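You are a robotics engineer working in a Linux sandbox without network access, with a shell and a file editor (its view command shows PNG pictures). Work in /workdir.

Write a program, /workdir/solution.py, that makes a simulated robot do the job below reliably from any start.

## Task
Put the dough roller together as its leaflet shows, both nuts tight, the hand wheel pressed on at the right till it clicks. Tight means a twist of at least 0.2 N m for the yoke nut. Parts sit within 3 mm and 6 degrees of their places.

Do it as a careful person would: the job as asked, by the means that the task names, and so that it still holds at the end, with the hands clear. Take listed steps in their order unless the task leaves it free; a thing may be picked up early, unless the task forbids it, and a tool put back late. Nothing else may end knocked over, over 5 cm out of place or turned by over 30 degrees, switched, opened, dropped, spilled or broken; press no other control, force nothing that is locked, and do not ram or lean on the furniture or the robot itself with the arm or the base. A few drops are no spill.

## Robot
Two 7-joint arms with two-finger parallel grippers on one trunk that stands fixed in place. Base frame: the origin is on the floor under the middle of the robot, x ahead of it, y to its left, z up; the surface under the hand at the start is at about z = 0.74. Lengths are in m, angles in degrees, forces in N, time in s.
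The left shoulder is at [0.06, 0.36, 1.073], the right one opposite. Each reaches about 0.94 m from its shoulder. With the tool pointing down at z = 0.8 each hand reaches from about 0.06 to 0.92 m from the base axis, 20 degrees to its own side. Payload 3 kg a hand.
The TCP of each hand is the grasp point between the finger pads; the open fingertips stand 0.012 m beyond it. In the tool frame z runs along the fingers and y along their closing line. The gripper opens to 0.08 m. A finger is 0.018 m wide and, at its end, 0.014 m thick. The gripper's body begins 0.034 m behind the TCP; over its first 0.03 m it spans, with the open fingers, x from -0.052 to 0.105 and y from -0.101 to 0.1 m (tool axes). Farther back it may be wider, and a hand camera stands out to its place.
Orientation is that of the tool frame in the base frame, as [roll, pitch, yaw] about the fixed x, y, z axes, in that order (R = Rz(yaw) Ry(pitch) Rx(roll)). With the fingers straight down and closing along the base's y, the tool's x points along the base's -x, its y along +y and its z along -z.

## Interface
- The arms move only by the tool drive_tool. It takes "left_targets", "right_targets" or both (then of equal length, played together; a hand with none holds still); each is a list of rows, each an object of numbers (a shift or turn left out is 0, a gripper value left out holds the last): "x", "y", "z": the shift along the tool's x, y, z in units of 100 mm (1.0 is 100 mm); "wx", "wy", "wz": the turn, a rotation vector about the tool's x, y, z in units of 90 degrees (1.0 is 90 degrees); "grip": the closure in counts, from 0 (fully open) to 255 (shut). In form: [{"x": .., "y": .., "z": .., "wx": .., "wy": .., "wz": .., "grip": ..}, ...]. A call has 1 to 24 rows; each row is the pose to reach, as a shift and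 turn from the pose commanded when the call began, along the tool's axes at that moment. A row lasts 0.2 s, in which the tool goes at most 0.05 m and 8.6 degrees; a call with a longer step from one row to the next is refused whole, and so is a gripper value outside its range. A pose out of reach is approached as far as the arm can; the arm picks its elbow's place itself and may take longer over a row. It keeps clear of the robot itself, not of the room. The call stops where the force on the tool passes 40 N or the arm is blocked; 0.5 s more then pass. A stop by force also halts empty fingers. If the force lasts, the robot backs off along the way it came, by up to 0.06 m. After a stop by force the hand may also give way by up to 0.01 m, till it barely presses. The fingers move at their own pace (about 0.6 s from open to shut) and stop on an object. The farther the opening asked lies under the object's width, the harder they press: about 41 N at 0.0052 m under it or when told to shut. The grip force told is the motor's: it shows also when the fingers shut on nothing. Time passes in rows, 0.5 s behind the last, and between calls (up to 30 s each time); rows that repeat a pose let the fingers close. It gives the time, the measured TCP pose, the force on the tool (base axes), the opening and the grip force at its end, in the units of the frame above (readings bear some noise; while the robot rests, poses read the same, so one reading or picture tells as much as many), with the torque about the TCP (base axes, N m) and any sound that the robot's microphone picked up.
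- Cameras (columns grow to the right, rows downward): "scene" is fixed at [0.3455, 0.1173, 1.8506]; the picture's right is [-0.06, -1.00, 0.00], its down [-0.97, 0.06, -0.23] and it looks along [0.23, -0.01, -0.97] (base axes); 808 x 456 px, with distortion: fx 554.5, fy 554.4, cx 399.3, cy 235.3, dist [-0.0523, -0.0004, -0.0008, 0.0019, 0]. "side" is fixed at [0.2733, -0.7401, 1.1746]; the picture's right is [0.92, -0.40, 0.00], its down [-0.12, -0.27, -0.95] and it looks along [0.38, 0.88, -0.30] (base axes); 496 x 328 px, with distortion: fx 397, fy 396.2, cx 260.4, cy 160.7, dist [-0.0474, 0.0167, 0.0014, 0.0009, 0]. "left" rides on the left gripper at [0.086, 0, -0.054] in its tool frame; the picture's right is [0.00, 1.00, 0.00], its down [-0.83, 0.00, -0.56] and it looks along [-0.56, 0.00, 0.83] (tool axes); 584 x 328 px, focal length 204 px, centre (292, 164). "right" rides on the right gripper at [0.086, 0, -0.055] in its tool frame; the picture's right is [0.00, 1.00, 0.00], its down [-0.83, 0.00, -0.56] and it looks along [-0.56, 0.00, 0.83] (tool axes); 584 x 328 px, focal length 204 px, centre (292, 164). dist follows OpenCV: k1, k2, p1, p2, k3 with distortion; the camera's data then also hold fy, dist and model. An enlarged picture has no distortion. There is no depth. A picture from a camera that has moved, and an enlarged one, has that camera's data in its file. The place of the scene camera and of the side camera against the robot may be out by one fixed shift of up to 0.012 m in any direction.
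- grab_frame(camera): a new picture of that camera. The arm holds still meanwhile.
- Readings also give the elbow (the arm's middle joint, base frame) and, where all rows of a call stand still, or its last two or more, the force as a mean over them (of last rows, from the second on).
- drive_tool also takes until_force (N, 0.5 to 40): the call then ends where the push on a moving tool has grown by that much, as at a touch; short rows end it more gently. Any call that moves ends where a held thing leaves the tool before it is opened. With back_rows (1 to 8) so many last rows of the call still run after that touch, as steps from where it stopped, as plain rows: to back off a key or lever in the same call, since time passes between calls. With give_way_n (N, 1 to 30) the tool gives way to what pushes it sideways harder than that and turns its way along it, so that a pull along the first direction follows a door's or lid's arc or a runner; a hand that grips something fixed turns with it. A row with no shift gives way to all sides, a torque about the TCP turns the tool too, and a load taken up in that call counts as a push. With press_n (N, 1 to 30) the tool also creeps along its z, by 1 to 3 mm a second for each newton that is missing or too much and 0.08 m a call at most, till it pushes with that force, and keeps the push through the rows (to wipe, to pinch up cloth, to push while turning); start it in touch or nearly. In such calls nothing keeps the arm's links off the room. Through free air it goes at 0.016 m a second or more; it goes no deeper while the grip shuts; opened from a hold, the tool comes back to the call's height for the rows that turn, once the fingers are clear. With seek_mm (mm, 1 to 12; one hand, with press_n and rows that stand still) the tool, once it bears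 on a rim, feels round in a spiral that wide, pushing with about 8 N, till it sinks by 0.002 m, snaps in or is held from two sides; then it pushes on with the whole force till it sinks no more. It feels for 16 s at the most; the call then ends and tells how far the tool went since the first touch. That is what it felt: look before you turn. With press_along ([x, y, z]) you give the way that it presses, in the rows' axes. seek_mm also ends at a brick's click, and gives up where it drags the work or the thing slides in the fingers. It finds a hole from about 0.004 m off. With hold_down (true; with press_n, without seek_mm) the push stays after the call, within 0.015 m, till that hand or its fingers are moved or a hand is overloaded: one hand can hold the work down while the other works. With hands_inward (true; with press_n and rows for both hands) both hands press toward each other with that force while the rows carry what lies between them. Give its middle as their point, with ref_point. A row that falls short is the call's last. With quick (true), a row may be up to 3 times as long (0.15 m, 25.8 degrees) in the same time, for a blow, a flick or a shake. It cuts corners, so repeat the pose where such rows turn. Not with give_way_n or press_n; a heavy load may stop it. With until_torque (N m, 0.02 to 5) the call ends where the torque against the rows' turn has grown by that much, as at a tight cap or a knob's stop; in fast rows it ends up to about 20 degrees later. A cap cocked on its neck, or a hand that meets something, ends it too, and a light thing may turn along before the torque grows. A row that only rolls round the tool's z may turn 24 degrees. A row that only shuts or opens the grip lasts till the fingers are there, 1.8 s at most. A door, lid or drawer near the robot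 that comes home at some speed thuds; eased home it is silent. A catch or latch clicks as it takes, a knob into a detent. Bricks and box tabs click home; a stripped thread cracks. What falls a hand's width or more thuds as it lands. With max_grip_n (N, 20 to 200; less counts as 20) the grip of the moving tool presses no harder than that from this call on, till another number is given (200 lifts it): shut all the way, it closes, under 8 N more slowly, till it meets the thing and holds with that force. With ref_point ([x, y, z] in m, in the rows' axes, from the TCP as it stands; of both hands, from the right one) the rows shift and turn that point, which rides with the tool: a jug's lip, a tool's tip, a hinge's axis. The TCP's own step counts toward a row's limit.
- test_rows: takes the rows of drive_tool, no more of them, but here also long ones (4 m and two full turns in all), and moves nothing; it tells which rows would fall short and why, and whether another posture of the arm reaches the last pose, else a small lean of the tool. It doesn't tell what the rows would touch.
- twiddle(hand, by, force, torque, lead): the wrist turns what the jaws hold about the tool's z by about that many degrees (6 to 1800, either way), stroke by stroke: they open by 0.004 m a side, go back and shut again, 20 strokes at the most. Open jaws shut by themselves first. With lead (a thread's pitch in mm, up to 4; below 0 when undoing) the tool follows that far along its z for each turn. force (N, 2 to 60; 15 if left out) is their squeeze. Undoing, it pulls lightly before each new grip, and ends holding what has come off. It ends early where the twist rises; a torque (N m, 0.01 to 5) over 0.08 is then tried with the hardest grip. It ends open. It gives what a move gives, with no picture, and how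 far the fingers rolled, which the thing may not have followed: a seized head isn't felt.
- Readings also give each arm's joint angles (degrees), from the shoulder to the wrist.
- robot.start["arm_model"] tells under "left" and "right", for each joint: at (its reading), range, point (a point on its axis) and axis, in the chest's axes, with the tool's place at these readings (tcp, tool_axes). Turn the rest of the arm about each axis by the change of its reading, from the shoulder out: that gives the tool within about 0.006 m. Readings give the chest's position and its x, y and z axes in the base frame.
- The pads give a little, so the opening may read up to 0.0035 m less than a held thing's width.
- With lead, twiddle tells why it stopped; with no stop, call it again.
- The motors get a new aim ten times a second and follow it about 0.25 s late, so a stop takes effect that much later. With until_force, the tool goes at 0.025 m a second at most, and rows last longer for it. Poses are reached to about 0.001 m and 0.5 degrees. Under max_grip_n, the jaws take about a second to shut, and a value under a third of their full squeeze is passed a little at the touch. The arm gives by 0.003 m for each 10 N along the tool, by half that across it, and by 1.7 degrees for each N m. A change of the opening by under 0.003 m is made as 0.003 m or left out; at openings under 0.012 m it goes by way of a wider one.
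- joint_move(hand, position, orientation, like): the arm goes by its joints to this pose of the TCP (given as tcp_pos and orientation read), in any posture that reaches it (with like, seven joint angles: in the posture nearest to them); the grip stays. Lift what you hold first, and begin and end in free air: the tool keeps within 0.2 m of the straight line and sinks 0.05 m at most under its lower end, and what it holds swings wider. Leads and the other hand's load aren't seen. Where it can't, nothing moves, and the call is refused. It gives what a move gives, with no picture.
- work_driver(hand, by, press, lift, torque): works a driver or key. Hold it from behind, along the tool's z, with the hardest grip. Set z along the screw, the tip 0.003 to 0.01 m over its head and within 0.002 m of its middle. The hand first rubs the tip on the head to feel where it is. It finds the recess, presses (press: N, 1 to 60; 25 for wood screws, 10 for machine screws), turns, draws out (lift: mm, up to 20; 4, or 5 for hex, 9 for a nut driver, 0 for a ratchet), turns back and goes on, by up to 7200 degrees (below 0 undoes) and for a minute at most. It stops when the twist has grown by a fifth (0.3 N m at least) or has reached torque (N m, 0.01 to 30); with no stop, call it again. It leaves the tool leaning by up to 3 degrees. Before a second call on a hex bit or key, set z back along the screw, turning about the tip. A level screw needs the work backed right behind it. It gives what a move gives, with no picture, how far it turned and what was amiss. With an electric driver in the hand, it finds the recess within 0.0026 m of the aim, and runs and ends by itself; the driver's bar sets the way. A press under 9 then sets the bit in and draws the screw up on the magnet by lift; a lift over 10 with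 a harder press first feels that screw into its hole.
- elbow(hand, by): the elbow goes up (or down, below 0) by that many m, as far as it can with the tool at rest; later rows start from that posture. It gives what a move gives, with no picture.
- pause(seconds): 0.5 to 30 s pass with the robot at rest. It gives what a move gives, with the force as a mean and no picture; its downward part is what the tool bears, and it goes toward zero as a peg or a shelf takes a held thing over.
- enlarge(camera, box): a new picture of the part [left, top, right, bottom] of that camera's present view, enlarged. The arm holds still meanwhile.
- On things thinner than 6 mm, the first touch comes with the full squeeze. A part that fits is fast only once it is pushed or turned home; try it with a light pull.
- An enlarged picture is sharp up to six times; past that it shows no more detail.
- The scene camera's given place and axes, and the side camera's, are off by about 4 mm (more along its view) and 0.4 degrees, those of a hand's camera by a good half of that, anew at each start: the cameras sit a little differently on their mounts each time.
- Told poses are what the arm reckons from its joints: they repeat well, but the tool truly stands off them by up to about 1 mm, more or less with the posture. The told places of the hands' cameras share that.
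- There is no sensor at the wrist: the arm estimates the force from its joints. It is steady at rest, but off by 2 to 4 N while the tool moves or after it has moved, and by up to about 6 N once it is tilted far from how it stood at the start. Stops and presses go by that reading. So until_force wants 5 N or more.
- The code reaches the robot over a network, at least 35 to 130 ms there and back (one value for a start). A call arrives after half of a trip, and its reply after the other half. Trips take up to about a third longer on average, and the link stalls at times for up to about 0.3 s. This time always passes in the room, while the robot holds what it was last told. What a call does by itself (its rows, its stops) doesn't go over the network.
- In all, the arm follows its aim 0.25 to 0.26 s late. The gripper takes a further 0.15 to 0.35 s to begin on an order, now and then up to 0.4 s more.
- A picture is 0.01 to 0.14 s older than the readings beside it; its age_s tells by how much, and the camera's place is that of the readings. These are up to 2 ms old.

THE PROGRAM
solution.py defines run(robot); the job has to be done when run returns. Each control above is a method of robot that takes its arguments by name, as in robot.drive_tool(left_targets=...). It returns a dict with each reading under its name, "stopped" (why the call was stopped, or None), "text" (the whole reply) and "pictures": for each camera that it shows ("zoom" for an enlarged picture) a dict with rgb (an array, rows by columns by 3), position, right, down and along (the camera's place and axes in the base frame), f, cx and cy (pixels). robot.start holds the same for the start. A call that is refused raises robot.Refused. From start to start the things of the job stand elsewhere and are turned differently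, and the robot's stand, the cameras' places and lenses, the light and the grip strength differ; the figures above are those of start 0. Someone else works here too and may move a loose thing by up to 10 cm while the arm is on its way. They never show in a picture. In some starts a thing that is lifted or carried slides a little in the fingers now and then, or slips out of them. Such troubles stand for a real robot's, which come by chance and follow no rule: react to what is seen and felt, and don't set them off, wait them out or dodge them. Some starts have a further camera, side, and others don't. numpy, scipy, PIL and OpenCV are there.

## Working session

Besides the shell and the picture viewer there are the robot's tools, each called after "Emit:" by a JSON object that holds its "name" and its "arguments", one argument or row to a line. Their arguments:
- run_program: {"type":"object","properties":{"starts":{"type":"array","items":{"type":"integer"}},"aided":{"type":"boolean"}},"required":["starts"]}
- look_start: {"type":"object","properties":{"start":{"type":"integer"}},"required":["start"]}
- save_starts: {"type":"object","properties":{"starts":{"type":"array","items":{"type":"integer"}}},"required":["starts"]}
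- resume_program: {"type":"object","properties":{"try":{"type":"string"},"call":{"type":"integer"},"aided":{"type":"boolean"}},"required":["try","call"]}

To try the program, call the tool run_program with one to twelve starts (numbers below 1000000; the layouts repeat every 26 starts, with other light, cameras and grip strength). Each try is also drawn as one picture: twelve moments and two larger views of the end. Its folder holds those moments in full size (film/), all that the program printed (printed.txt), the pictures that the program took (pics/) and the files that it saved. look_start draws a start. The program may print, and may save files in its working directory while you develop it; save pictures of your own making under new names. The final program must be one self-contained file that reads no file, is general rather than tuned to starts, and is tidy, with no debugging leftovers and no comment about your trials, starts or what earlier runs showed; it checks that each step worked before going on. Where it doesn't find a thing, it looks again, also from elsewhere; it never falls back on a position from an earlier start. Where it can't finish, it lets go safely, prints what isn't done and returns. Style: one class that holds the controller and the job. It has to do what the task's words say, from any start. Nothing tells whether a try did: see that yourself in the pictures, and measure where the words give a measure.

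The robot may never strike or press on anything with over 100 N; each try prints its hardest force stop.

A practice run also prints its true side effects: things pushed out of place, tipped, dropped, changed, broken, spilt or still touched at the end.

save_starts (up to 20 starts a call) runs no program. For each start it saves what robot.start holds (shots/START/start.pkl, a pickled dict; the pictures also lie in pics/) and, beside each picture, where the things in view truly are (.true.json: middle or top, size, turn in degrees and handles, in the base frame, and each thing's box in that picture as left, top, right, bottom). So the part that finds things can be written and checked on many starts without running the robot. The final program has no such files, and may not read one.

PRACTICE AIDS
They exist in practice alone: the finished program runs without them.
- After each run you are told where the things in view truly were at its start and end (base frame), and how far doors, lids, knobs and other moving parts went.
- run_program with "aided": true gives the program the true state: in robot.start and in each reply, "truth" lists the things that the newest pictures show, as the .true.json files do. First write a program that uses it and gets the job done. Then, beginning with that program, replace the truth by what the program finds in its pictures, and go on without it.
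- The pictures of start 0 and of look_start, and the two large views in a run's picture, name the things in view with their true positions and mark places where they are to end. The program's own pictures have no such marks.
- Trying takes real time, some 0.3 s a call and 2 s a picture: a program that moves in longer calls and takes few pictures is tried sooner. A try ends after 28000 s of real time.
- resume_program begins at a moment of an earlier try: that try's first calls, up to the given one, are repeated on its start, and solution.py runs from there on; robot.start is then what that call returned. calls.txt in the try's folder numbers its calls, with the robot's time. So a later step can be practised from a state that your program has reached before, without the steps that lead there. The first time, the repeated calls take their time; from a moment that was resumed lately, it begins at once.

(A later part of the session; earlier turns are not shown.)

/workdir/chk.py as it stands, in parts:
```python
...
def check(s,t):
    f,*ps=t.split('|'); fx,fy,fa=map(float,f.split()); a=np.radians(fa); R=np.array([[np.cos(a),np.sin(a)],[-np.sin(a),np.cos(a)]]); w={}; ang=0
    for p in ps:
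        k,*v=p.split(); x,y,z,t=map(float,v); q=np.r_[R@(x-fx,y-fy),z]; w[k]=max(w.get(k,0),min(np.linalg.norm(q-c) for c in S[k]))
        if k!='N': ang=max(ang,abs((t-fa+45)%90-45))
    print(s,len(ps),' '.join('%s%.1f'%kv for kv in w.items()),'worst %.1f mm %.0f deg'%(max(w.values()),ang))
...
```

Emit:
{"name": "run_program", "arguments": {
  "starts": [110,120,121,122,123,124,125,126,127,128,129,130],
  "aided": false
}}

```text
start 110: the program ran to its end; ended at 1622 s after 1069 calls; force stops 0; side effects: none; picture: runs/067_start110/film.png
truly, at the start (base frame, m): roller frame middle [0.413, 0.382, 0.818], turned 5.0 degrees; drive roller middle [0.562, 0.649, 0.772], turned 0.0 degrees; pressure roller middle [0.492, 0.658, 0.772], turned 1.0 degrees; bronze bearing middle [0.632, 0.685, 0.752], turned 10.0 degrees; blue spacer middle [0.325, 0.716, 0.77], turned -93.0 degrees; roller yoke middle [0.558, 0.13, 0.758], turned 22.0 degrees; dough chute middle [0.327, 0.612, 0.759], turned -90.0 degrees; bronze bearing middle [0.346, 0.52, 0.763], turned -123.0 degrees; blue spacer middle [0.276, 0.441, 0.77], turned 5.0 degrees; roller yoke middle [0.33, 0.237, 0.758], turned 25.0 degrees; dough chute middle [0.378, 0.042, 0.759], turned -49.0 degrees; yoke nut middle [0.441, 0.241, 0.759], turned 138.0 degrees; yoke nut middle [0.446, 0.174, 0.759], turned -110.0 degrees; hand wheel middle [0.545, 0.037, 0.792], turned -180.0 degrees; dough roller board middle [0.443, 0.383, 0.755], turned -90.0 degrees
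truly, at the end (base frame, m): roller frame middle [0.413, 0.381, 0.818], turned 6.0 degrees; drive roller middle [0.42, 0.382, 0.818], turned 97.0 degrees; pressure roller middle [0.412, 0.381, 0.855], turned -83.0 degrees; bronze bearing middle [0.338, 0.372, 0.808], turned 7.0 degrees; blue spacer middle [0.487, 0.39, 0.837], turned -173.0 degrees; roller yoke middle [0.339, 0.372, 0.869], turned 6.0 degrees; dough chute middle [0.418, 0.333, 0.837], turned -174.0 degrees; bronze bearing middle [0.487, 0.389, 0.808], turned 7.0 degrees; blue spacer middle [0.338, 0.372, 0.837], turned -174.0 degrees; roller yoke middle [0.488, 0.389, 0.869], turned -173.0 degrees; dough chute middle [0.408, 0.429, 0.837], turned 6.0 degrees; yoke nut middle [0.485, 0.408, 0.882], turned 94.0 degrees; yoke nut middle [0.336, 0.391, 0.882], turned -62.0 degrees; hand wheel middle [0.522, 0.394, 0.818], turned 97.0 degrees; dough roller board middle [0.443, 0.383, 0.755], turned -90.0 degrees
The dough roller is put together.

start 120: the program ran to its end; ended at 1487 s after 1030 calls; force stops 0; side effects: none; picture: runs/067_start120/film.png
truly, at the start (base frame, m): roller frame middle [0.575, 0.07, 0.818], turned -90.0 degrees; drive roller middle [0.665, 0.336, 0.772], turned 0.0 degrees; pressure roller middle [0.595, 0.345, 0.772], turned 0.0 degrees; bronze bearing middle [0.582, 0.209, 0.763], turned 145.0 degrees; blue spacer middle [0.405, 0.047, 0.77], turned -59.0 degrees; roller yoke middle [0.443, -0.011, 0.758], turned 72.0 degrees; dough chute middle [0.401, 0.238, 0.759], turned -79.0 degrees; bronze bearing middle [0.379, 0.403, 0.763], turned -6.0 degrees; blue spacer middle [0.478, 0.373, 0.77], turned -112.0 degrees; roller yoke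 middle [0.725, -0.213, 0.755], turned 49.0 degrees; dough chute middle [0.408, -0.234, 0.759], turned -83.0 degrees; yoke nut middle [0.542, -0.08, 0.759], turned -9.0 degrees; yoke nut middle [0.532, -0.151, 0.759], turned -6.0 degrees; hand wheel middle [0.646, -0.276, 0.792], turned 180.0 degrees; dough roller board middle [0.545, 0.07, 0.755], turned -90.0 degrees; green pea dish middle [0.852, -0.203, 1.389], turned -90.0 degrees
truly, at the end (base frame, m): roller frame middle [0.575, 0.071, 0.818], turned -90.0 degrees; drive roller middle [0.575, 0.063, 0.819], turned -180.0 degrees; pressure roller middle [0.575, 0.071, 0.855], turned 0.0 degrees; bronze bearing middle [0.575, -0.004, 0.808], turned -90.0 degrees; blue spacer middle [0.575, -0.004, 0.837], turned 90.0 degrees; roller yoke middle [0.576, -0.005, 0.869], turned 90.0 degrees; dough chute middle [0.623, 0.071, 0.837], turned -90.0 degrees; bronze bearing middle [0.574, 0.146, 0.808], turned -90.0 degrees; blue spacer middle [0.575, 0.146, 0.837], turned 90.0 degrees; roller yoke middle [0.574, 0.146, 0.869], turned 91.0 degrees; dough chute middle [0.527, 0.07, 0.837], turned 90.0 degrees; yoke nut middle [0.594, 0.146, 0.882], turned -23.0 degrees; yoke nut middle [0.594, -0.004, 0.882], turned -104.0 degrees; hand wheel middle [0.576, -0.039, 0.819], turned -180.0 degrees
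The dough roller is put together.

start 121: the program ran to its end; ended at 1125 s after 736 calls; force stops 0; side effects: none; picture: runs/067_start121/film.png
truly, at the start (base frame, m): roller frame middle [0.475, 0.37, 0.818], turned -90.0 degrees; drive roller middle [0.565, 0.636, 0.772], turned 0.0 degrees; pressure roller middle [0.495, 0.645, 0.772], turned 0.0 degrees; bronze bearing middle [0.645, 0.713, 0.752], turned -179.0 degrees; blue spacer middle [0.345, 0.299, 0.77], turned 87.0 degrees; roller yoke middle [0.454, 0.232, 0.758], turned 33.0 degrees; dough chute middle [0.328, 0.741, 0.759], turned -33.0 degrees; bronze bearing middle [0.623, 0.632, 0.76], turned 129.0 degrees; blue spacer middle [0.364, 0.233, 0.77], turned -6.0 degrees; roller yoke middle [0.529, 0.19, 0.758], turned -79.0 degrees; dough chute middle [0.352, 0.43, 0.759], turned -84.0 degrees; yoke nut middle [0.474, 0.135, 0.759], turned -106.0 degrees; yoke nut middle [0.371, 0.094, 0.759], turned -80.0 degrees; hand wheel middle [0.546, 0.024, 0.792], turned 180.0 degrees; dough roller board middle [0.445, 0.37, 0.755], turned -90.0 degrees
truly, at the end (base frame, m): roller frame middle [0.478, 0.371, 0.818], turned -92.0 degrees; drive roller middle [0.478, 0.364, 0.819], turned 179.0 degrees; pressure roller middle [0.478, 0.371, 0.855], turned -1.0 degrees; bronze bearing middle [0.48, 0.447, 0.808], turned -92.0 degrees; blue spacer middle [0.48, 0.447, 0.837], turned 88.0 degrees; roller yoke middle [0.476, 0.296, 0.869], turned 89.0 degrees; dough chute middle [0.43, 0.372, 0.837], turned -92.0 degrees; bronze bearing middle [0.476, 0.297, 0.808], turned 89.0 degrees; blue spacer middle [0.476, 0.297, 0.837], turned 89.0 degrees; roller yoke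 middle [0.48, 0.446, 0.869], turned 88.0 degrees; dough chute middle [0.526, 0.37, 0.837], turned 88.0 degrees; yoke nut middle [0.499, 0.446, 0.882], turned -52.0 degrees; yoke nut middle [0.495, 0.296, 0.882], turned -107.0 degrees; hand wheel middle [0.476, 0.262, 0.819], turned -1.0 degrees; dough roller board middle [0.445, 0.37, 0.755], turned -90.0 degrees
The dough roller is put together.

start 122: the program ran to its end; ended at 1230 s after 765 calls; force stops 0; side effects: none; picture: runs/067_start122/film.png
truly, at the start (base frame, m): roller frame middle [0.363, 0.311, 0.818], turned 103.0 degrees; drive roller middle [0.564, 0.62, 0.772], turned 0.0 degrees; pressure roller middle [0.494, 0.629, 0.772], turned 1.0 degrees; bronze bearing middle [0.531, 0.437, 0.763], turned 120.0 degrees; blue spacer middle [0.59, 0.472, 0.77], turned -3.0 degrees; roller yoke middle [0.574, 0.369, 0.758], turned 154.0 degrees; dough chute middle [0.307, 0.611, 0.759], turned 43.0 degrees; bronze bearing middle [0.377, 0.71, 0.763], turned 51.0 degrees; blue spacer middle [0.525, 0.295, 0.77], turned -178.0 degrees; roller yoke middle [0.578, 0.066, 0.758], turned -68.0 degrees; dough chute middle [0.337, 0.083, 0.759], turned 97.0 degrees; yoke nut middle [0.429, 0.144, 0.759], turned -52.0 degrees; yoke nut middle [0.42, 0.087, 0.759], turned 112.0 degrees; hand wheel middle [0.546, 0.007, 0.792], turned 180.0 degrees
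truly, at the end (base frame, m): roller frame middle [0.362, 0.31, 0.818], turned 103.0 degrees; drive roller middle [0.36, 0.318, 0.818], turned -167.0 degrees; pressure roller middle [0.362, 0.31, 0.855], turned -167.0 degrees; bronze bearing middle [0.379, 0.237, 0.808], turned 103.0 degrees; blue spacer middle [0.345, 0.383, 0.837], turned 103.0 degrees; roller yoke middle [0.378, 0.237, 0.869], turned 103.0 degrees; dough chute middle [0.315, 0.3, 0.837], turned 103.0 degrees; bronze bearing middle [0.345, 0.384, 0.808], turned 103.0 degrees; blue spacer middle [0.379, 0.237, 0.837], turned 103.0 degrees; roller yoke middle [0.345, 0.383, 0.869], turned 103.0 degrees; dough chute middle [0.409, 0.321, 0.837], turned 102.0 degrees; yoke nut middle [0.326, 0.379, 0.882], turned -20.0 degrees; yoke nut middle [0.36, 0.233, 0.882], turned -157.0 degrees; hand wheel middle [0.337, 0.417, 0.818], turned -167.0 degrees; dough roller board middle [0.445, 0.354, 0.755], turned -90.0 degrees
The dough roller is put together.

start 123: the program ran to its end; ended at 929 s after 574 calls; force stops 0; side effects: none; picture: runs/067_start123/film.png
truly, at the start (base frame, m): roller frame middle [0.474, 0.375, 0.818], turned 159.0 degrees; drive roller middle [0.564, 0.593, 0.772], turned 0.0 degrees; pressure roller middle [0.494, 0.602, 0.772], turned 0.0 degrees; bronze bearing middle [0.38, 0.661, 0.763], turned 147.0 degrees; blue spacer middle [0.287, 0.363, 0.77], turned 80.0 degrees; roller yoke middle [0.328, 0.207, 0.758], turned 15.0 degrees; dough chute middle [0.303, 0.653, 0.759], turned -93.0 degrees; bronze bearing middle [0.294, 0.417, 0.763], turned 33.0 degrees; blue spacer middle [0.304, 0.304, 0.77], turned 134.0 degrees; roller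 yoke middle [0.564, 0.053, 0.758], turned -66.0 degrees; dough chute middle [0.378, -0.015, 0.759], turned 173.0 degrees; yoke nut middle [0.313, 0.124, 0.759], turned 131.0 degrees; yoke nut middle [0.409, 0.089, 0.759], turned 177.0 degrees; hand wheel middle [0.542, -0.02, 0.792], turned 180.0 degrees; dough roller board middle [0.443, 0.327, 0.755], turned -90.0 degrees
truly, at the end (base frame, m): roller frame middle [0.473, 0.375, 0.818], turned 159.0 degrees; drive roller middle [0.466, 0.378, 0.818], turned -111.0 degrees; pressure roller middle [0.474, 0.375, 0.855], turned 69.0 degrees; bronze bearing middle [0.544, 0.348, 0.808], turned 159.0 degrees; blue spacer middle [0.404, 0.402, 0.837], turned 159.0 degrees; roller yoke middle [0.543, 0.348, 0.869], turned -21.0 degrees; dough chute middle [0.456, 0.33, 0.837], turned 159.0 degrees; bronze bearing middle [0.404, 0.402, 0.808], turned -21.0 degrees; blue spacer middle [0.544, 0.347, 0.837], turned 159.0 degrees; roller yoke middle [0.404, 0.402, 0.869], turned 158.0 degrees; dough chute middle [0.491, 0.42, 0.837], turned -21.0 degrees; yoke nut middle [0.397, 0.384, 0.882], turned -143.0 degrees; yoke nut middle [0.536, 0.33, 0.882], turned -26.0 degrees; hand wheel middle [0.371, 0.414, 0.818], turned -111.0 degrees
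The dough roller is put together.

start 124: the program ran to its end; ended at 930 s after 601 calls; force stops 0; side effects: none; picture: runs/067_start124/film.png
truly, at the start (base frame, m): roller frame middle [0.475, 0.37, 0.818], turned -90.0 degrees; drive roller middle [0.565, 0.636, 0.772], turned 0.0 degrees; pressure roller middle [0.495, 0.645, 0.772], turned 0.0 degrees; bronze bearing middle [0.584, 0.502, 0.763], turned 157.0 degrees; blue spacer middle [0.322, 0.587, 0.77], turned -73.0 degrees; roller yoke middle [0.469, 0.075, 0.758], turned 105.0 degrees; dough chute middle [0.322, 0.741, 0.759], turned -38.0 degrees; bronze bearing middle [0.305, 0.497, 0.763], turned 4.0 degrees; blue spacer middle [0.319, 0.418, 0.77], turned -116.0 degrees; roller yoke middle [0.574, 0.17, 0.758], turned 64.0 degrees; dough chute middle [0.328, 0.096, 0.759], turned 111.0 degrees; yoke nut middle [0.354, 0.268, 0.759], turned -39.0 degrees; yoke nut middle [0.445, 0.146, 0.759], turned 4.0 degrees; hand wheel middle [0.546, 0.024, 0.792], turned 180.0 degrees; dough roller board middle [0.445, 0.37, 0.755], turned -90.0 degrees
truly, at the end (base frame, m): roller frame middle [0.473, 0.37, 0.818], turned -91.0 degrees; drive roller middle [0.474, 0.362, 0.819], turned 180.0 degrees; pressure roller middle [0.474, 0.37, 0.855], turned 179.0 degrees; bronze bearing middle [0.474, 0.445, 0.808], turned 89.0 degrees; blue spacer middle [0.473, 0.295, 0.837], turned -90.0 degrees; roller yoke middle [0.472, 0.295, 0.869], turned 89.0 degrees; dough chute middle [0.426, 0.371, 0.837], turned -91.0 degrees; bronze bearing middle [0.473, 0.295, 0.808], turned -90.0 degrees; blue spacer middle [0.474, 0.445, 0.837], turned -91.0 degrees; roller yoke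 middle [0.475, 0.445, 0.869], turned 89.0 degrees; dough chute middle [0.521, 0.369, 0.837], turned 90.0 degrees; yoke nut middle [0.492, 0.295, 0.882], turned -22.0 degrees; yoke nut middle [0.493, 0.445, 0.882], turned 61.0 degrees; hand wheel middle [0.473, 0.26, 0.819], turned 0.0 degrees; dough roller board middle [0.445, 0.37, 0.755], turned -90.0 degrees
The dough roller is put together.

start 125: the program ran to its end; ended at 1022 s after 644 calls; force stops 0; side effects: none; picture: runs/067_start125/film.png
truly, at the start (base frame, m): roller frame middle [0.507, 0.386, 0.818], turned 93.0 degrees; drive roller middle [0.615, 0.686, 0.772], turned 0.0 degrees; pressure roller middle [0.545, 0.695, 0.772], turned 1.0 degrees; bronze bearing middle [0.431, 0.58, 0.763], turned 15.0 degrees; blue spacer middle [0.332, 0.529, 0.77], turned 127.0 degrees; roller yoke middle [0.637, 0.494, 0.758], turned 178.0 degrees; dough chute middle [0.429, 0.657, 0.759], turned -169.0 degrees; bronze bearing middle [0.558, 0.568, 0.763], turned 104.0 degrees; blue spacer middle [0.394, 0.764, 0.77], turned -118.0 degrees; roller yoke middle [0.484, 0.044, 0.758], turned -78.0 degrees; dough chute middle [0.404, 0.185, 0.759], turned -96.0 degrees; yoke nut middle [0.494, 0.251, 0.759], turned -106.0 degrees; yoke nut middle [0.528, 0.206, 0.759], turned 175.0 degrees; hand wheel middle [0.596, 0.074, 0.792], turned 180.0 degrees; dough roller board middle [0.495, 0.42, 0.755], turned -90.0 degrees
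truly, at the end (base frame, m): roller frame middle [0.505, 0.386, 0.818], turned 92.0 degrees; drive roller middle [0.505, 0.394, 0.819], turned -177.0 degrees; pressure roller middle [0.505, 0.386, 0.855], turned 2.0 degrees; bronze bearing middle [0.508, 0.311, 0.808], turned -88.0 degrees; blue spacer middle [0.502, 0.461, 0.837], turned 93.0 degrees; roller yoke middle [0.503, 0.461, 0.869], turned 92.0 degrees; dough chute middle [0.553, 0.388, 0.837], turned 92.0 degrees; bronze bearing middle [0.502, 0.461, 0.808], turned 93.0 degrees; blue spacer middle [0.508, 0.311, 0.837], turned -88.0 degrees; roller yoke middle [0.508, 0.312, 0.869], turned 92.0 degrees; dough chute middle [0.457, 0.384, 0.837], turned 92.0 degrees; yoke nut middle [0.483, 0.46, 0.882], turned -28.0 degrees; yoke nut middle [0.489, 0.31, 0.882], turned -106.0 degrees; hand wheel middle [0.5, 0.496, 0.819], turned -177.0 degrees
The dough roller is put together.

start 126: the program ran to its end; ended at 1078 s after 682 calls; force stops 0; side effects: none; picture: runs/067_start126/film.png
truly, at the start (base frame, m): roller frame middle [0.625, 0.12, 0.818], turned -90.0 degrees; drive roller middle [0.715, 0.386, 0.772], turned 0.0 degrees; pressure roller middle [0.645, 0.395, 0.772], turned 0.0 degrees; bronze bearing middle [0.62, 0.255, 0.763], turned 104.0 degrees; blue spacer middle [0.443, 0.242, 0.77], turned -99.0 degrees; roller yoke middle [0.658, -0.032, 0.758], turned -107.0 degrees; dough chute middle [0.511, 0.493, 0.759], turned 155.0 degrees; bronze bearing middle [0.543, 0.322, 0.763], turned -93.0 degrees; blue spacer middle [0.737, 0.036, 0.77], turned -121.0 degrees; roller yoke middle [0.496, -0.229, 0.758], turned -85.0 degrees; dough chute middle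 [0.455, 0.118, 0.759], turned -66.0 degrees; yoke nut middle [0.547, -0.042, 0.759], turned 9.0 degrees; yoke nut middle [0.619, -0.151, 0.759], turned 174.0 degrees; hand wheel middle [0.696, -0.226, 0.792], turned 180.0 degrees; dough roller board middle [0.595, 0.12, 0.755], turned -90.0 degrees; roast peanut dish middle [0.902, -0.059, 1.389], turned -90.0 degrees
truly, at the end (base frame, m): roller frame middle [0.625, 0.123, 0.818], turned -88.0 degrees; drive roller middle [0.625, 0.116, 0.818], turned 2.0 degrees; pressure roller middle [0.625, 0.123, 0.855], turned 2.0 degrees; bronze bearing middle [0.623, 0.199, 0.808], turned -88.0 degrees; blue spacer middle [0.623, 0.199, 0.837], turned -88.0 degrees; roller yoke middle [0.627, 0.048, 0.869], turned -88.0 degrees; dough chute middle [0.673, 0.124, 0.837], turned 91.0 degrees; bronze bearing middle [0.627, 0.048, 0.808], turned 91.0 degrees; blue spacer middle [0.627, 0.048, 0.837], turned 91.0 degrees; roller yoke middle [0.623, 0.198, 0.869], turned -88.0 degrees; dough chute middle [0.577, 0.122, 0.837], turned 92.0 degrees; yoke nut middle [0.642, 0.199, 0.882], turned -91.0 degrees; yoke nut middle [0.646, 0.049, 0.882], turned -167.0 degrees; hand wheel middle [0.628, 0.014, 0.818], turned -178.0 degrees
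The dough roller is put together.

start 127: the program ran to its end; ended at 1124 s after 691 calls; force stops 0; side effects: none; picture: runs/067_start127/film.png
truly, at the start (base frame, m): roller frame middle [0.668, -0.004, 0.818], turned -135.0 degrees; drive roller middle [0.92, 0.121, 0.772], turned -45.0 degrees; pressure roller middle [0.877, 0.177, 0.772], turned -45.0 degrees; bronze bearing middle [0.86, 0.249, 0.763], turned -17.0 degrees; blue spacer middle [0.529, 0.127, 0.77], turned -104.0 degrees; roller yoke middle [0.585, 0.071, 0.758], turned 112.0 degrees; dough chute middle [0.702, 0.224, 0.759], turned -75.0 degrees; bronze bearing middle [0.816, 0.321, 0.763], turned 105.0 degrees; blue spacer middle [0.641, 0.165, 0.77], turned -126.0 degrees; roller yoke middle [0.353, -0.161, 0.758], turned -155.0 degrees; dough chute middle [0.54, -0.215, 0.759], turned -77.0 degrees; yoke nut middle [0.512, 0.008, 0.759], turned 10.0 degrees; yoke nut middle [0.438, -0.155, 0.759], turned 128.0 degrees; hand wheel middle [0.473, -0.299, 0.792], turned 135.0 degrees; new year tray board middle [0.924, -0.292, 1.366], turned -135.0 degrees
truly, at the end (base frame, m): roller frame middle [0.669, -0.004, 0.818], turned -135.0 degrees; drive roller middle [0.663, -0.009, 0.818], turned 136.0 degrees; pressure roller middle [0.669, -0.004, 0.855], turned -45.0 degrees; bronze bearing middle [0.616, -0.057, 0.808], turned -134.0 degrees; blue spacer middle [0.616, -0.057, 0.837], turned 45.0 degrees; roller yoke middle [0.616, -0.056, 0.869], turned 45.0 degrees; dough chute middle [0.702, -0.037, 0.837], turned 45.0 degrees; bronze bearing middle [0.722, 0.05, 0.808], turned 45.0 degrees; blue spacer middle [0.722, 0.05, 0.837], turned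 -135.0 degrees; roller yoke middle [0.721, 0.049, 0.869], turned 44.0 degrees; dough chute middle [0.635, 0.03, 0.837], turned 45.0 degrees; yoke nut middle [0.629, -0.07, 0.882], turned -159.0 degrees; yoke nut middle [0.735, 0.036, 0.882], turned -98.0 degrees; hand wheel middle [0.592, -0.082, 0.818], turned 136.0 degrees
The dough roller is put together.

start 128: the program ran to its end; ended at 1292 s after 782 calls; force stops 0; side effects: none; picture: runs/067_start128/film.png
truly, at the start (base frame, m): roller frame middle [0.633, -0.083, 0.818], turned 42.0 degrees; drive roller middle [0.875, 0.08, 0.772], turned -45.0 degrees; pressure roller middle [0.832, 0.136, 0.772], turned -45.0 degrees; bronze bearing middle [0.844, 0.293, 0.758], turned 129.0 degrees; blue spacer middle [0.779, 0.28, 0.77], turned -136.0 degrees; roller yoke middle [0.296, -0.177, 0.758], turned 120.0 degrees; dough chute middle [0.706, 0.115, 0.759], turned -146.0 degrees; bronze bearing middle [0.595, 0.115, 0.763], turned 47.0 degrees; blue spacer middle [0.555, -0.004, 0.77], turned -76.0 degrees; roller yoke middle [0.323, -0.241, 0.758], turned -179.0 degrees; dough chute middle [0.455, 0.018, 0.759], turned -124.0 degrees; yoke nut middle [0.427, -0.12, 0.759], turned -164.0 degrees; yoke nut middle [0.408, -0.215, 0.759], turned -78.0 degrees; hand wheel middle [0.425, -0.337, 0.792], turned 134.0 degrees; green pea dish middle [0.635, -0.428, 1.389], turned -135.0 degrees; roast peanut dish middle [0.702, -0.362, 1.389], turned -135.0 degrees
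truly, at the end (base frame, m): roller frame middle [0.632, -0.084, 0.818], turned 42.0 degrees; drive roller middle [0.638, -0.079, 0.818], turned -47.0 degrees; pressure roller middle [0.632, -0.085, 0.855], turned -48.0 degrees; bronze bearing middle [0.688, -0.033, 0.808], turned 42.0 degrees; blue spacer middle [0.576, -0.135, 0.837], turned -138.0 degrees; roller yoke middle [0.577, -0.134, 0.869], turned 42.0 degrees; dough chute middle [0.601, -0.049, 0.837], turned -138.0 degrees; bronze bearing middle [0.577, -0.135, 0.808], turned 42.0 degrees; blue spacer middle [0.688, -0.034, 0.837], turned 43.0 degrees; roller yoke middle [0.688, -0.034, 0.869], turned -138.0 degrees; dough chute middle [0.665, -0.119, 0.837], turned -138.0 degrees; yoke nut middle [0.564, -0.12, 0.882], turned 2.0 degrees; yoke nut middle [0.675, -0.02, 0.882], turned -131.0 degrees; hand wheel middle [0.713, -0.01, 0.818], turned -47.0 degrees; peanut roll dish middle [0.569, -0.495, 1.389], turned -135.0 degrees; green pea dish middle [0.635, -0.428, 1.389], turned -135.0 degrees
The dough roller is put together.

start 129: the program ran to its end; ended at 1023 s after 672 calls; force stops 0; side effects: none; picture: runs/067_start129/film.png
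truly, at the start (base frame, m): roller frame middle [0.393, 0.397, 0.818], turned -12.0 degrees; drive roller middle [0.565, 0.636, 0.772], turned 0.0 degrees; pressure roller middle [0.495, 0.645, 0.772], turned 0.0 degrees; bronze bearing middle [0.446, 0.714, 0.763], turned -79.0 degrees; blue spacer middle [0.546, 0.38, 0.77], turned -70.0 degrees; roller yoke middle [0.567, 0.448, 0.758], turned 41.0 degrees; dough chute middle [0.313, 0.632, 0.759], turned -113.0 degrees; bronze bearing middle [0.364, 0.738, 0.763], turned -120.0 degrees; blue spacer middle [0.372, 0.272, 0.77], turned -173.0 degrees; roller yoke middle [0.515, 0.223, 0.758], turned -180.0 degrees; dough chute middle [0.338, 0.179, 0.759], turned 85.0 degrees; yoke nut middle [0.464, 0.157, 0.759], turned -56.0 degrees; yoke nut middle [0.395, 0.088, 0.759], turned -93.0 degrees; hand wheel middle [0.546, 0.024, 0.792], turned 180.0 degrees; dough roller board middle [0.445, 0.37, 0.755], turned -90.0 degrees; dough roller leaflet middle [0.74, 0.424, 0.873], turned -90.0 degrees
truly, at the end (base frame, m): roller frame middle [0.393, 0.397, 0.818], turned -12.0 degrees; drive roller middle [0.401, 0.396, 0.818], turned 79.0 degrees; pressure roller middle [0.394, 0.398, 0.855], turned -101.0 degrees; bronze bearing middle [0.319, 0.413, 0.808], turned -11.0 degrees; blue spacer middle [0.467, 0.383, 0.837], turned -12.0 degrees; roller yoke middle [0.32, 0.412, 0.869], turned -12.0 degrees; dough chute middle [0.402, 0.445, 0.837], turned -11.0 degrees; bronze bearing middle [0.467, 0.383, 0.808], turned 169.0 degrees; blue spacer middle [0.319, 0.412, 0.837], turned -12.0 degrees; roller yoke middle [0.466, 0.382, 0.869], turned 168.0 degrees; dough chute middle [0.383, 0.351, 0.837],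 turned -12.0 degrees; yoke nut middle [0.471, 0.401, 0.882], turned -98.0 degrees; yoke nut middle [0.324, 0.431, 0.882], turned -95.0 degrees; hand wheel middle [0.501, 0.376, 0.818], turned 79.0 degrees; dough roller board middle [0.445, 0.37, 0.755], turned -90.0 degrees
The dough roller is put together.

start 130: the program ran to its end; ended at 1052 s after 703 calls; force stops 0; side effects: none; picture: runs/067_start130/film.png
truly, at the start (base frame, m): roller frame middle [0.687, 0.064, 0.818], turned 141.0 degrees; drive roller middle [0.765, 0.336, 0.772], turned 0.0 degrees; pressure roller middle [0.695, 0.345, 0.772], turned 0.0 degrees; bronze bearing middle [0.844, 0.387, 0.752], turned -153.0 degrees; blue spacer middle [0.503, 0.071, 0.77], turned 132.0 degrees; roller yoke middle [0.768, -0.199, 0.758], turned -80.0 degrees; dough chute middle [0.533, 0.428, 0.759], turned 118.0 degrees; bronze bearing middle [0.669, 0.213, 0.763], turned -171.0 degrees; blue spacer middle [0.527, 0.15, 0.77], turned -107.0 degrees; roller yoke middle [0.514, -0.054, 0.758], turned 123.0 degrees; dough chute middle [0.537, -0.184, 0.759], turned -40.0 degrees; yoke nut middle [0.658, -0.085, 0.759], turned -29.0 degrees; yoke nut middle [0.636, -0.209, 0.759], turned -163.0 degrees; hand wheel middle [0.746, -0.276, 0.792], turned 180.0 degrees
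truly, at the end (base frame, m): roller frame middle [0.686, 0.062, 0.818], turned 141.0 degrees; drive roller middle [0.68, 0.067, 0.818], turned -128.0 degrees; pressure roller middle [0.686, 0.062, 0.855], turned 51.0 degrees; bronze bearing middle [0.745, 0.015, 0.808], turned 141.0 degrees; blue spacer middle [0.745, 0.015, 0.837], turned -39.0 degrees; roller yoke middle [0.744, 0.015, 0.869], turned -39.0 degrees; dough chute middle [0.656, 0.024, 0.837], turned -39.0 degrees; bronze bearing middle [0.628, 0.109, 0.808], turned 142.0 degrees; blue spacer middle [0.627, 0.109, 0.837], turned -39.0 degrees; roller yoke middle [0.627, 0.109, 0.869], turned 141.0 degrees; dough chute middle [0.717, 0.1, 0.837], turned -39.0 degrees; yoke nut middle [0.615, 0.095, 0.882], turned 83.0 degrees; yoke nut middle [0.732, 0.0, 0.882], turned -112.0 degrees; hand wheel middle [0.6, 0.131, 0.818], turned -128.0 degrees
The dough roller is put together.
```

```bash
cd /workdir; cmp solution.py runs/067_start130/solution.py && echo same; cat > chk67.py <<'E'
from chk import check
D={
110:"413 381 6|D 420 382 818 97|P 412 381 855 -83|B 338 372 808 7|S 487 390 837 -173|Y 339 372 869 6|C 418 333 837 -174|B 487 389 808 7|S 338 372 837 -174|Y 488 389 869 -173|C 408 429 837 6|N 485 408 882 0|N 336 391 882 0|W 522 394 818 97",
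120:"575 71 -90|D 575 63 819 -180|P 575 71 855 0|B 575 -4 808 -90|S 575 -4 837 90|Y 576 -5 869 90|C 623 71 837 -90|B 574 146 808 -90|S 575 146 837 90|Y 574 146 869 91|C 527 70 837 90|N 594 146 882 0|N 594 -4 882 0|W 576 -39 819 -180",
121:"478 371 -92|D 478 364 819 179|P 478 371 855 -1|B 480 447 808 -92|S 480 447 837 88|Y 476 296 869 89|C 430 372 837 -92|B 476 297 808 89|S 476 297 837 89|Y 480 446 869 88|C 526 370 837 88|N 499 446 882 0|N 495 296 882 0|W 476 262 819 -1",
122:"362 310 103|D 360 318 818 -167|P 362 310 855 -167|B 379 237 808 103|S 345 383 837 103|Y 378 237 869 103|C 315 300 837 103|B 345 384 808 103|S 379 237 837 103|Y 345 383 869 103|C 409 321 837 102|N 326 379 882 0|N 360 233 882 0|W 337 417 818 -167",
123:"473 375 159|D 466 378 818 -111|P 474 375 855 69|B 544 348 808 159|S 404 402 837 159|Y 543 348 869 -21|C 456 330 837 159|B 404 402 808 -21|S 544 347 837 159|Y 404 402 869 158|C 491 420 837 -21|N 397 384 882 0|N 536 330 882 0|W 371 414 818 -111",
124:"473 370 -91|D 474 362 819 180|P 474 370 855 179|B 474 445 808 89|S 473 295 837 -90|Y 472 295 869 89|C 426 371 837 -91|B 473 295 808 -90|S 474 445 837 -91|Y 475 445 869 89|C 521 369 837 90|N 492 295 882 0|N 493 445 882 0|W 473 260 819 0",
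125:"505 386 92|D 505 394 819 -177|P 505 386 855 2|B 508 311 808 -88|S 502 461 837 93|Y 503 461 869 92|C 553 388 837 92|B 502 461 808 93|S 508 311 837 -88|Y 508 312 869 92|C 457 384 837 92|N 483 460 882 0|N 489 310 882 0|W 500 496 819 -177",
126:"625 123 -88|D 625 116 818 2|P 625 123 855 2|B 623 199 808 -88|S 623 199 837 -88|Y 627 48 869 -88|C 673 124 837 91|B 627 48 808 91|S 627 48 837 91|Y 623 198 869 -88|C 577 122 837 92|N 642 199 882 0|N 646 49 882 0|W 628 14 818 -178",
127:"669 -4 -135|D 663 -9 818 136|P 669 -4 855 -45|B 616 -57 808 -134|S 616 -57 837 45|Y 616 -56 869 45|C 702 -37 837 45|B 722 50 808 45|S 722 50 837 -135|Y 721 49 869 44|C 635 30 837 45|N 629 -70 882 0|N 735 36 882 0|W 592 -82 818 136",
128:"632 -84 42|D 638 -79 818 -47|P 632 -85 855 -48|B 688 -33 808 42|S 576 -135 837 -138|Y 577 -134 869 42|C 601 -49 837 -138|B 577 -135 808 42|S 688 -34 837 43|Y 688 -34 869 -138|C 665 -119 837 -138|N 564 -120 882 0|N 675 -20 882 0|W 713 -10 818 -47",
129:"393 397 -12|D 401 396 818 79|P 394 398 855 -101|B 319 413 808 -11|S 467 383 837 -12|Y 320 412 869 -12|C 402 445 837 -11|B 467 383 808 169|S 319 412 837 -12|Y 466 382 869 168|C 383 351 837 -12|N 471 401 882 0|N 324 431 882 0|W 501 376 818 79",
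130:"686 62 141|D 680 67 818 -128|P 686 62 855 51|B 745 15 808 141|S 745 15 837 -39|Y 744 15 869 -39|C 656 24 837 -39|B 628 109 808 142|S 627 109 837 -39|Y 627 109 869 141|C 717 100 837 -39|N 615 95 882 0|N 732 0 882 0|W 600 131 818 -128"}
for s,t in D.items(): check(s,t)
E
python3 chk67.py
python3 - <<'E'
import glob,itertools
for d in sorted(glob.glob('/workdir/runs/067_start*')):
    rows=[l.split() for l in open(d+'/calls.txt')]
    out=[]
    for k,g in itertools.groupby(rows,key=lambda r:r[3]):
        g=list(g)
        if k=='enlarge' and len(g)>=5: out.append('%s:%d'%(g[0][1].split('.')[0],len(g)))
    print(d[-3:],' '.join(out))
E
```

```text
same
110 13 D2.1 P1.0 B1.3 S1.3 Y1.4 C0.4 N1.4 W2.4 worst 2.4 mm 1 deg
120 13 D1.0 P0.3 B1.0 S0.0 Y1.5 C1.0 N0.4 W1.7 worst 1.7 mm 1 deg
121 13 D2.0 P0.3 B1.3 S1.2 Y0.7 C0.7 N1.1 W3.0 worst 3.0 mm 1 deg
122 13 D1.0 P0.3 B1.0 S0.2 Y1.0 C0.9 N0.6 W1.7 worst 1.7 mm 1 deg
123 13 D1.6 P1.0 B1.1 S1.5 Y1.1 C0.9 N1.0 W2.3 worst 2.3 mm 1 deg
124 13 D1.6 P1.0 B1.3 S1.3 Y0.8 C1.0 N1.2 W2.4 worst 2.4 mm 1 deg
125 13 D1.1 P0.3 B0.5 S0.4 Y1.1 C0.4 N0.8 W1.8 worst 1.8 mm 1 deg
126 13 D2.1 P0.3 B1.3 S1.2 Y0.7 C0.7 N0.9 W2.6 worst 2.6 mm 1 deg
127 13 D1.6 P0.3 B1.0 S1.0 Y1.1 C1.4 N0.9 W2.1 worst 2.1 mm 1 deg
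128 13 D1.4 P1.0 B1.1 S0.9 Y0.9 C1.3 N0.7 W2.0 worst 2.0 mm 1 deg
129 13 D1.4 P1.4 B1.7 S1.7 Y0.8 C1.5 N1.1 W2.5 worst 2.5 mm 1 deg
130 13 D1.4 P0.3 B0.8 S0.7 Y0.8 C1.1 N1.0 W1.4 worst 1.4 mm 1 deg
110 36:56 289:69 364:13 392:12 417:12 445:12 464:12 485:12 508:12 529:12 553:12 577:12 600:12 623:12 646:45
120 60:76 138:13 337:20 616:16 644:16 678:16 1072:15
121 33:45 1088:10
122 42:21
123 27:28
124 52:44
125 33:33 917:13
126 36:22
127 24:25
128 27:36 275:21 447:22
129 44:25 128:23
130 23:26 149:22 267:20
```

View /workdir/runs/067_start120/film.png

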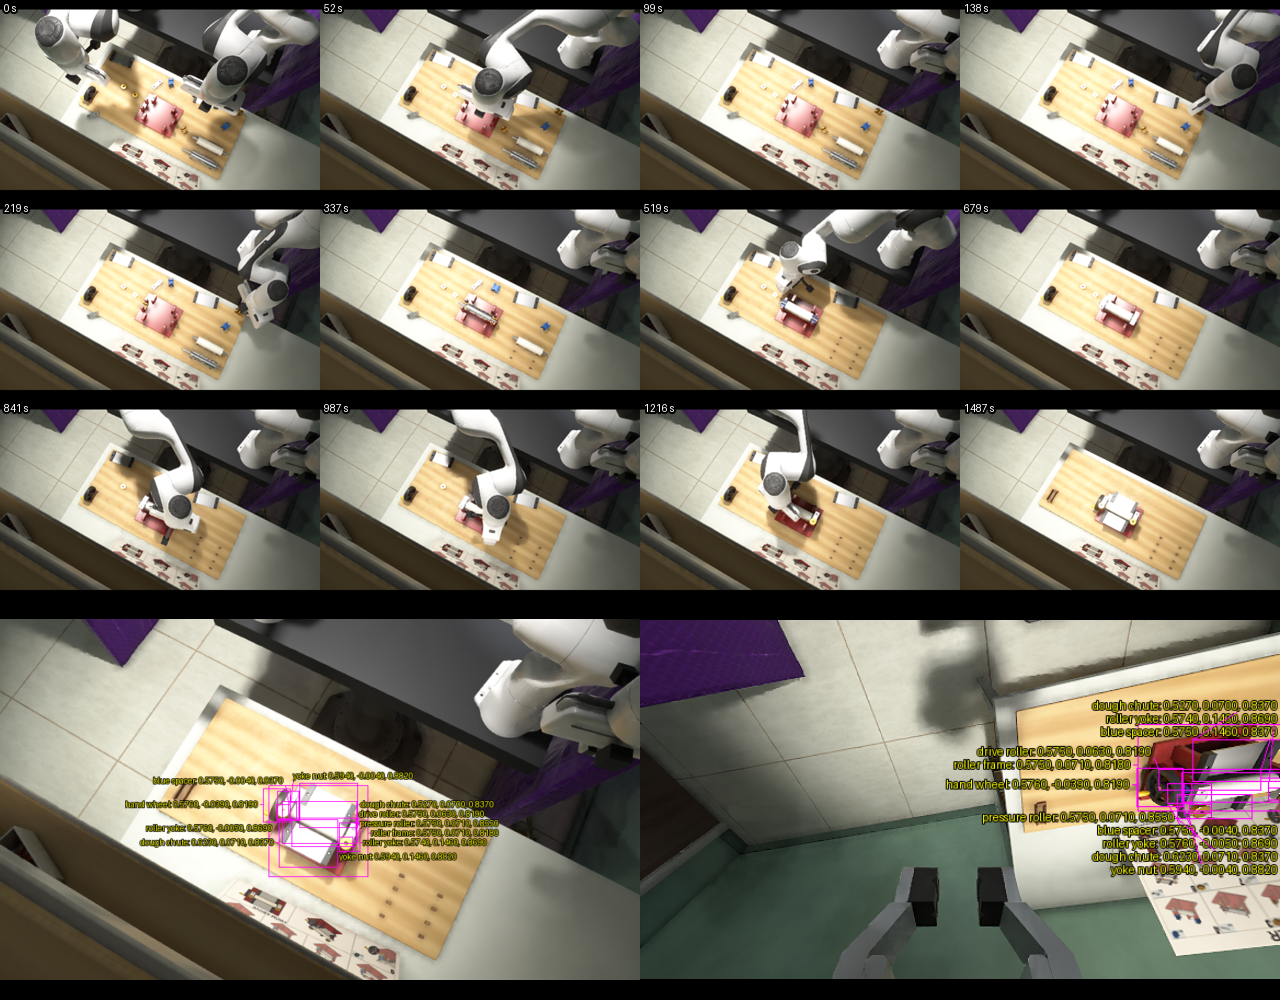

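View /workdir/runs/067_start110/film.png

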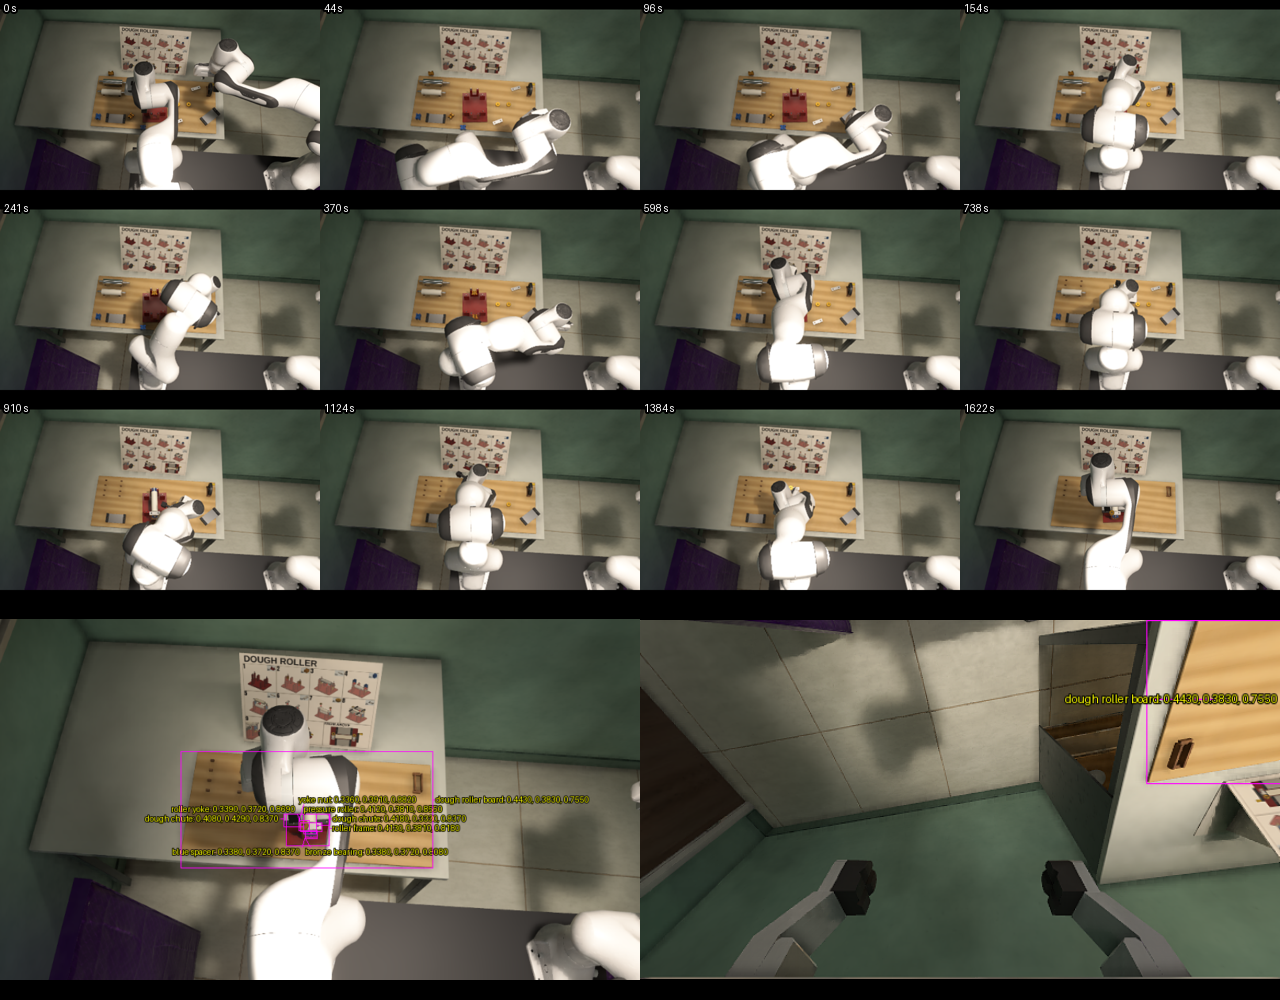

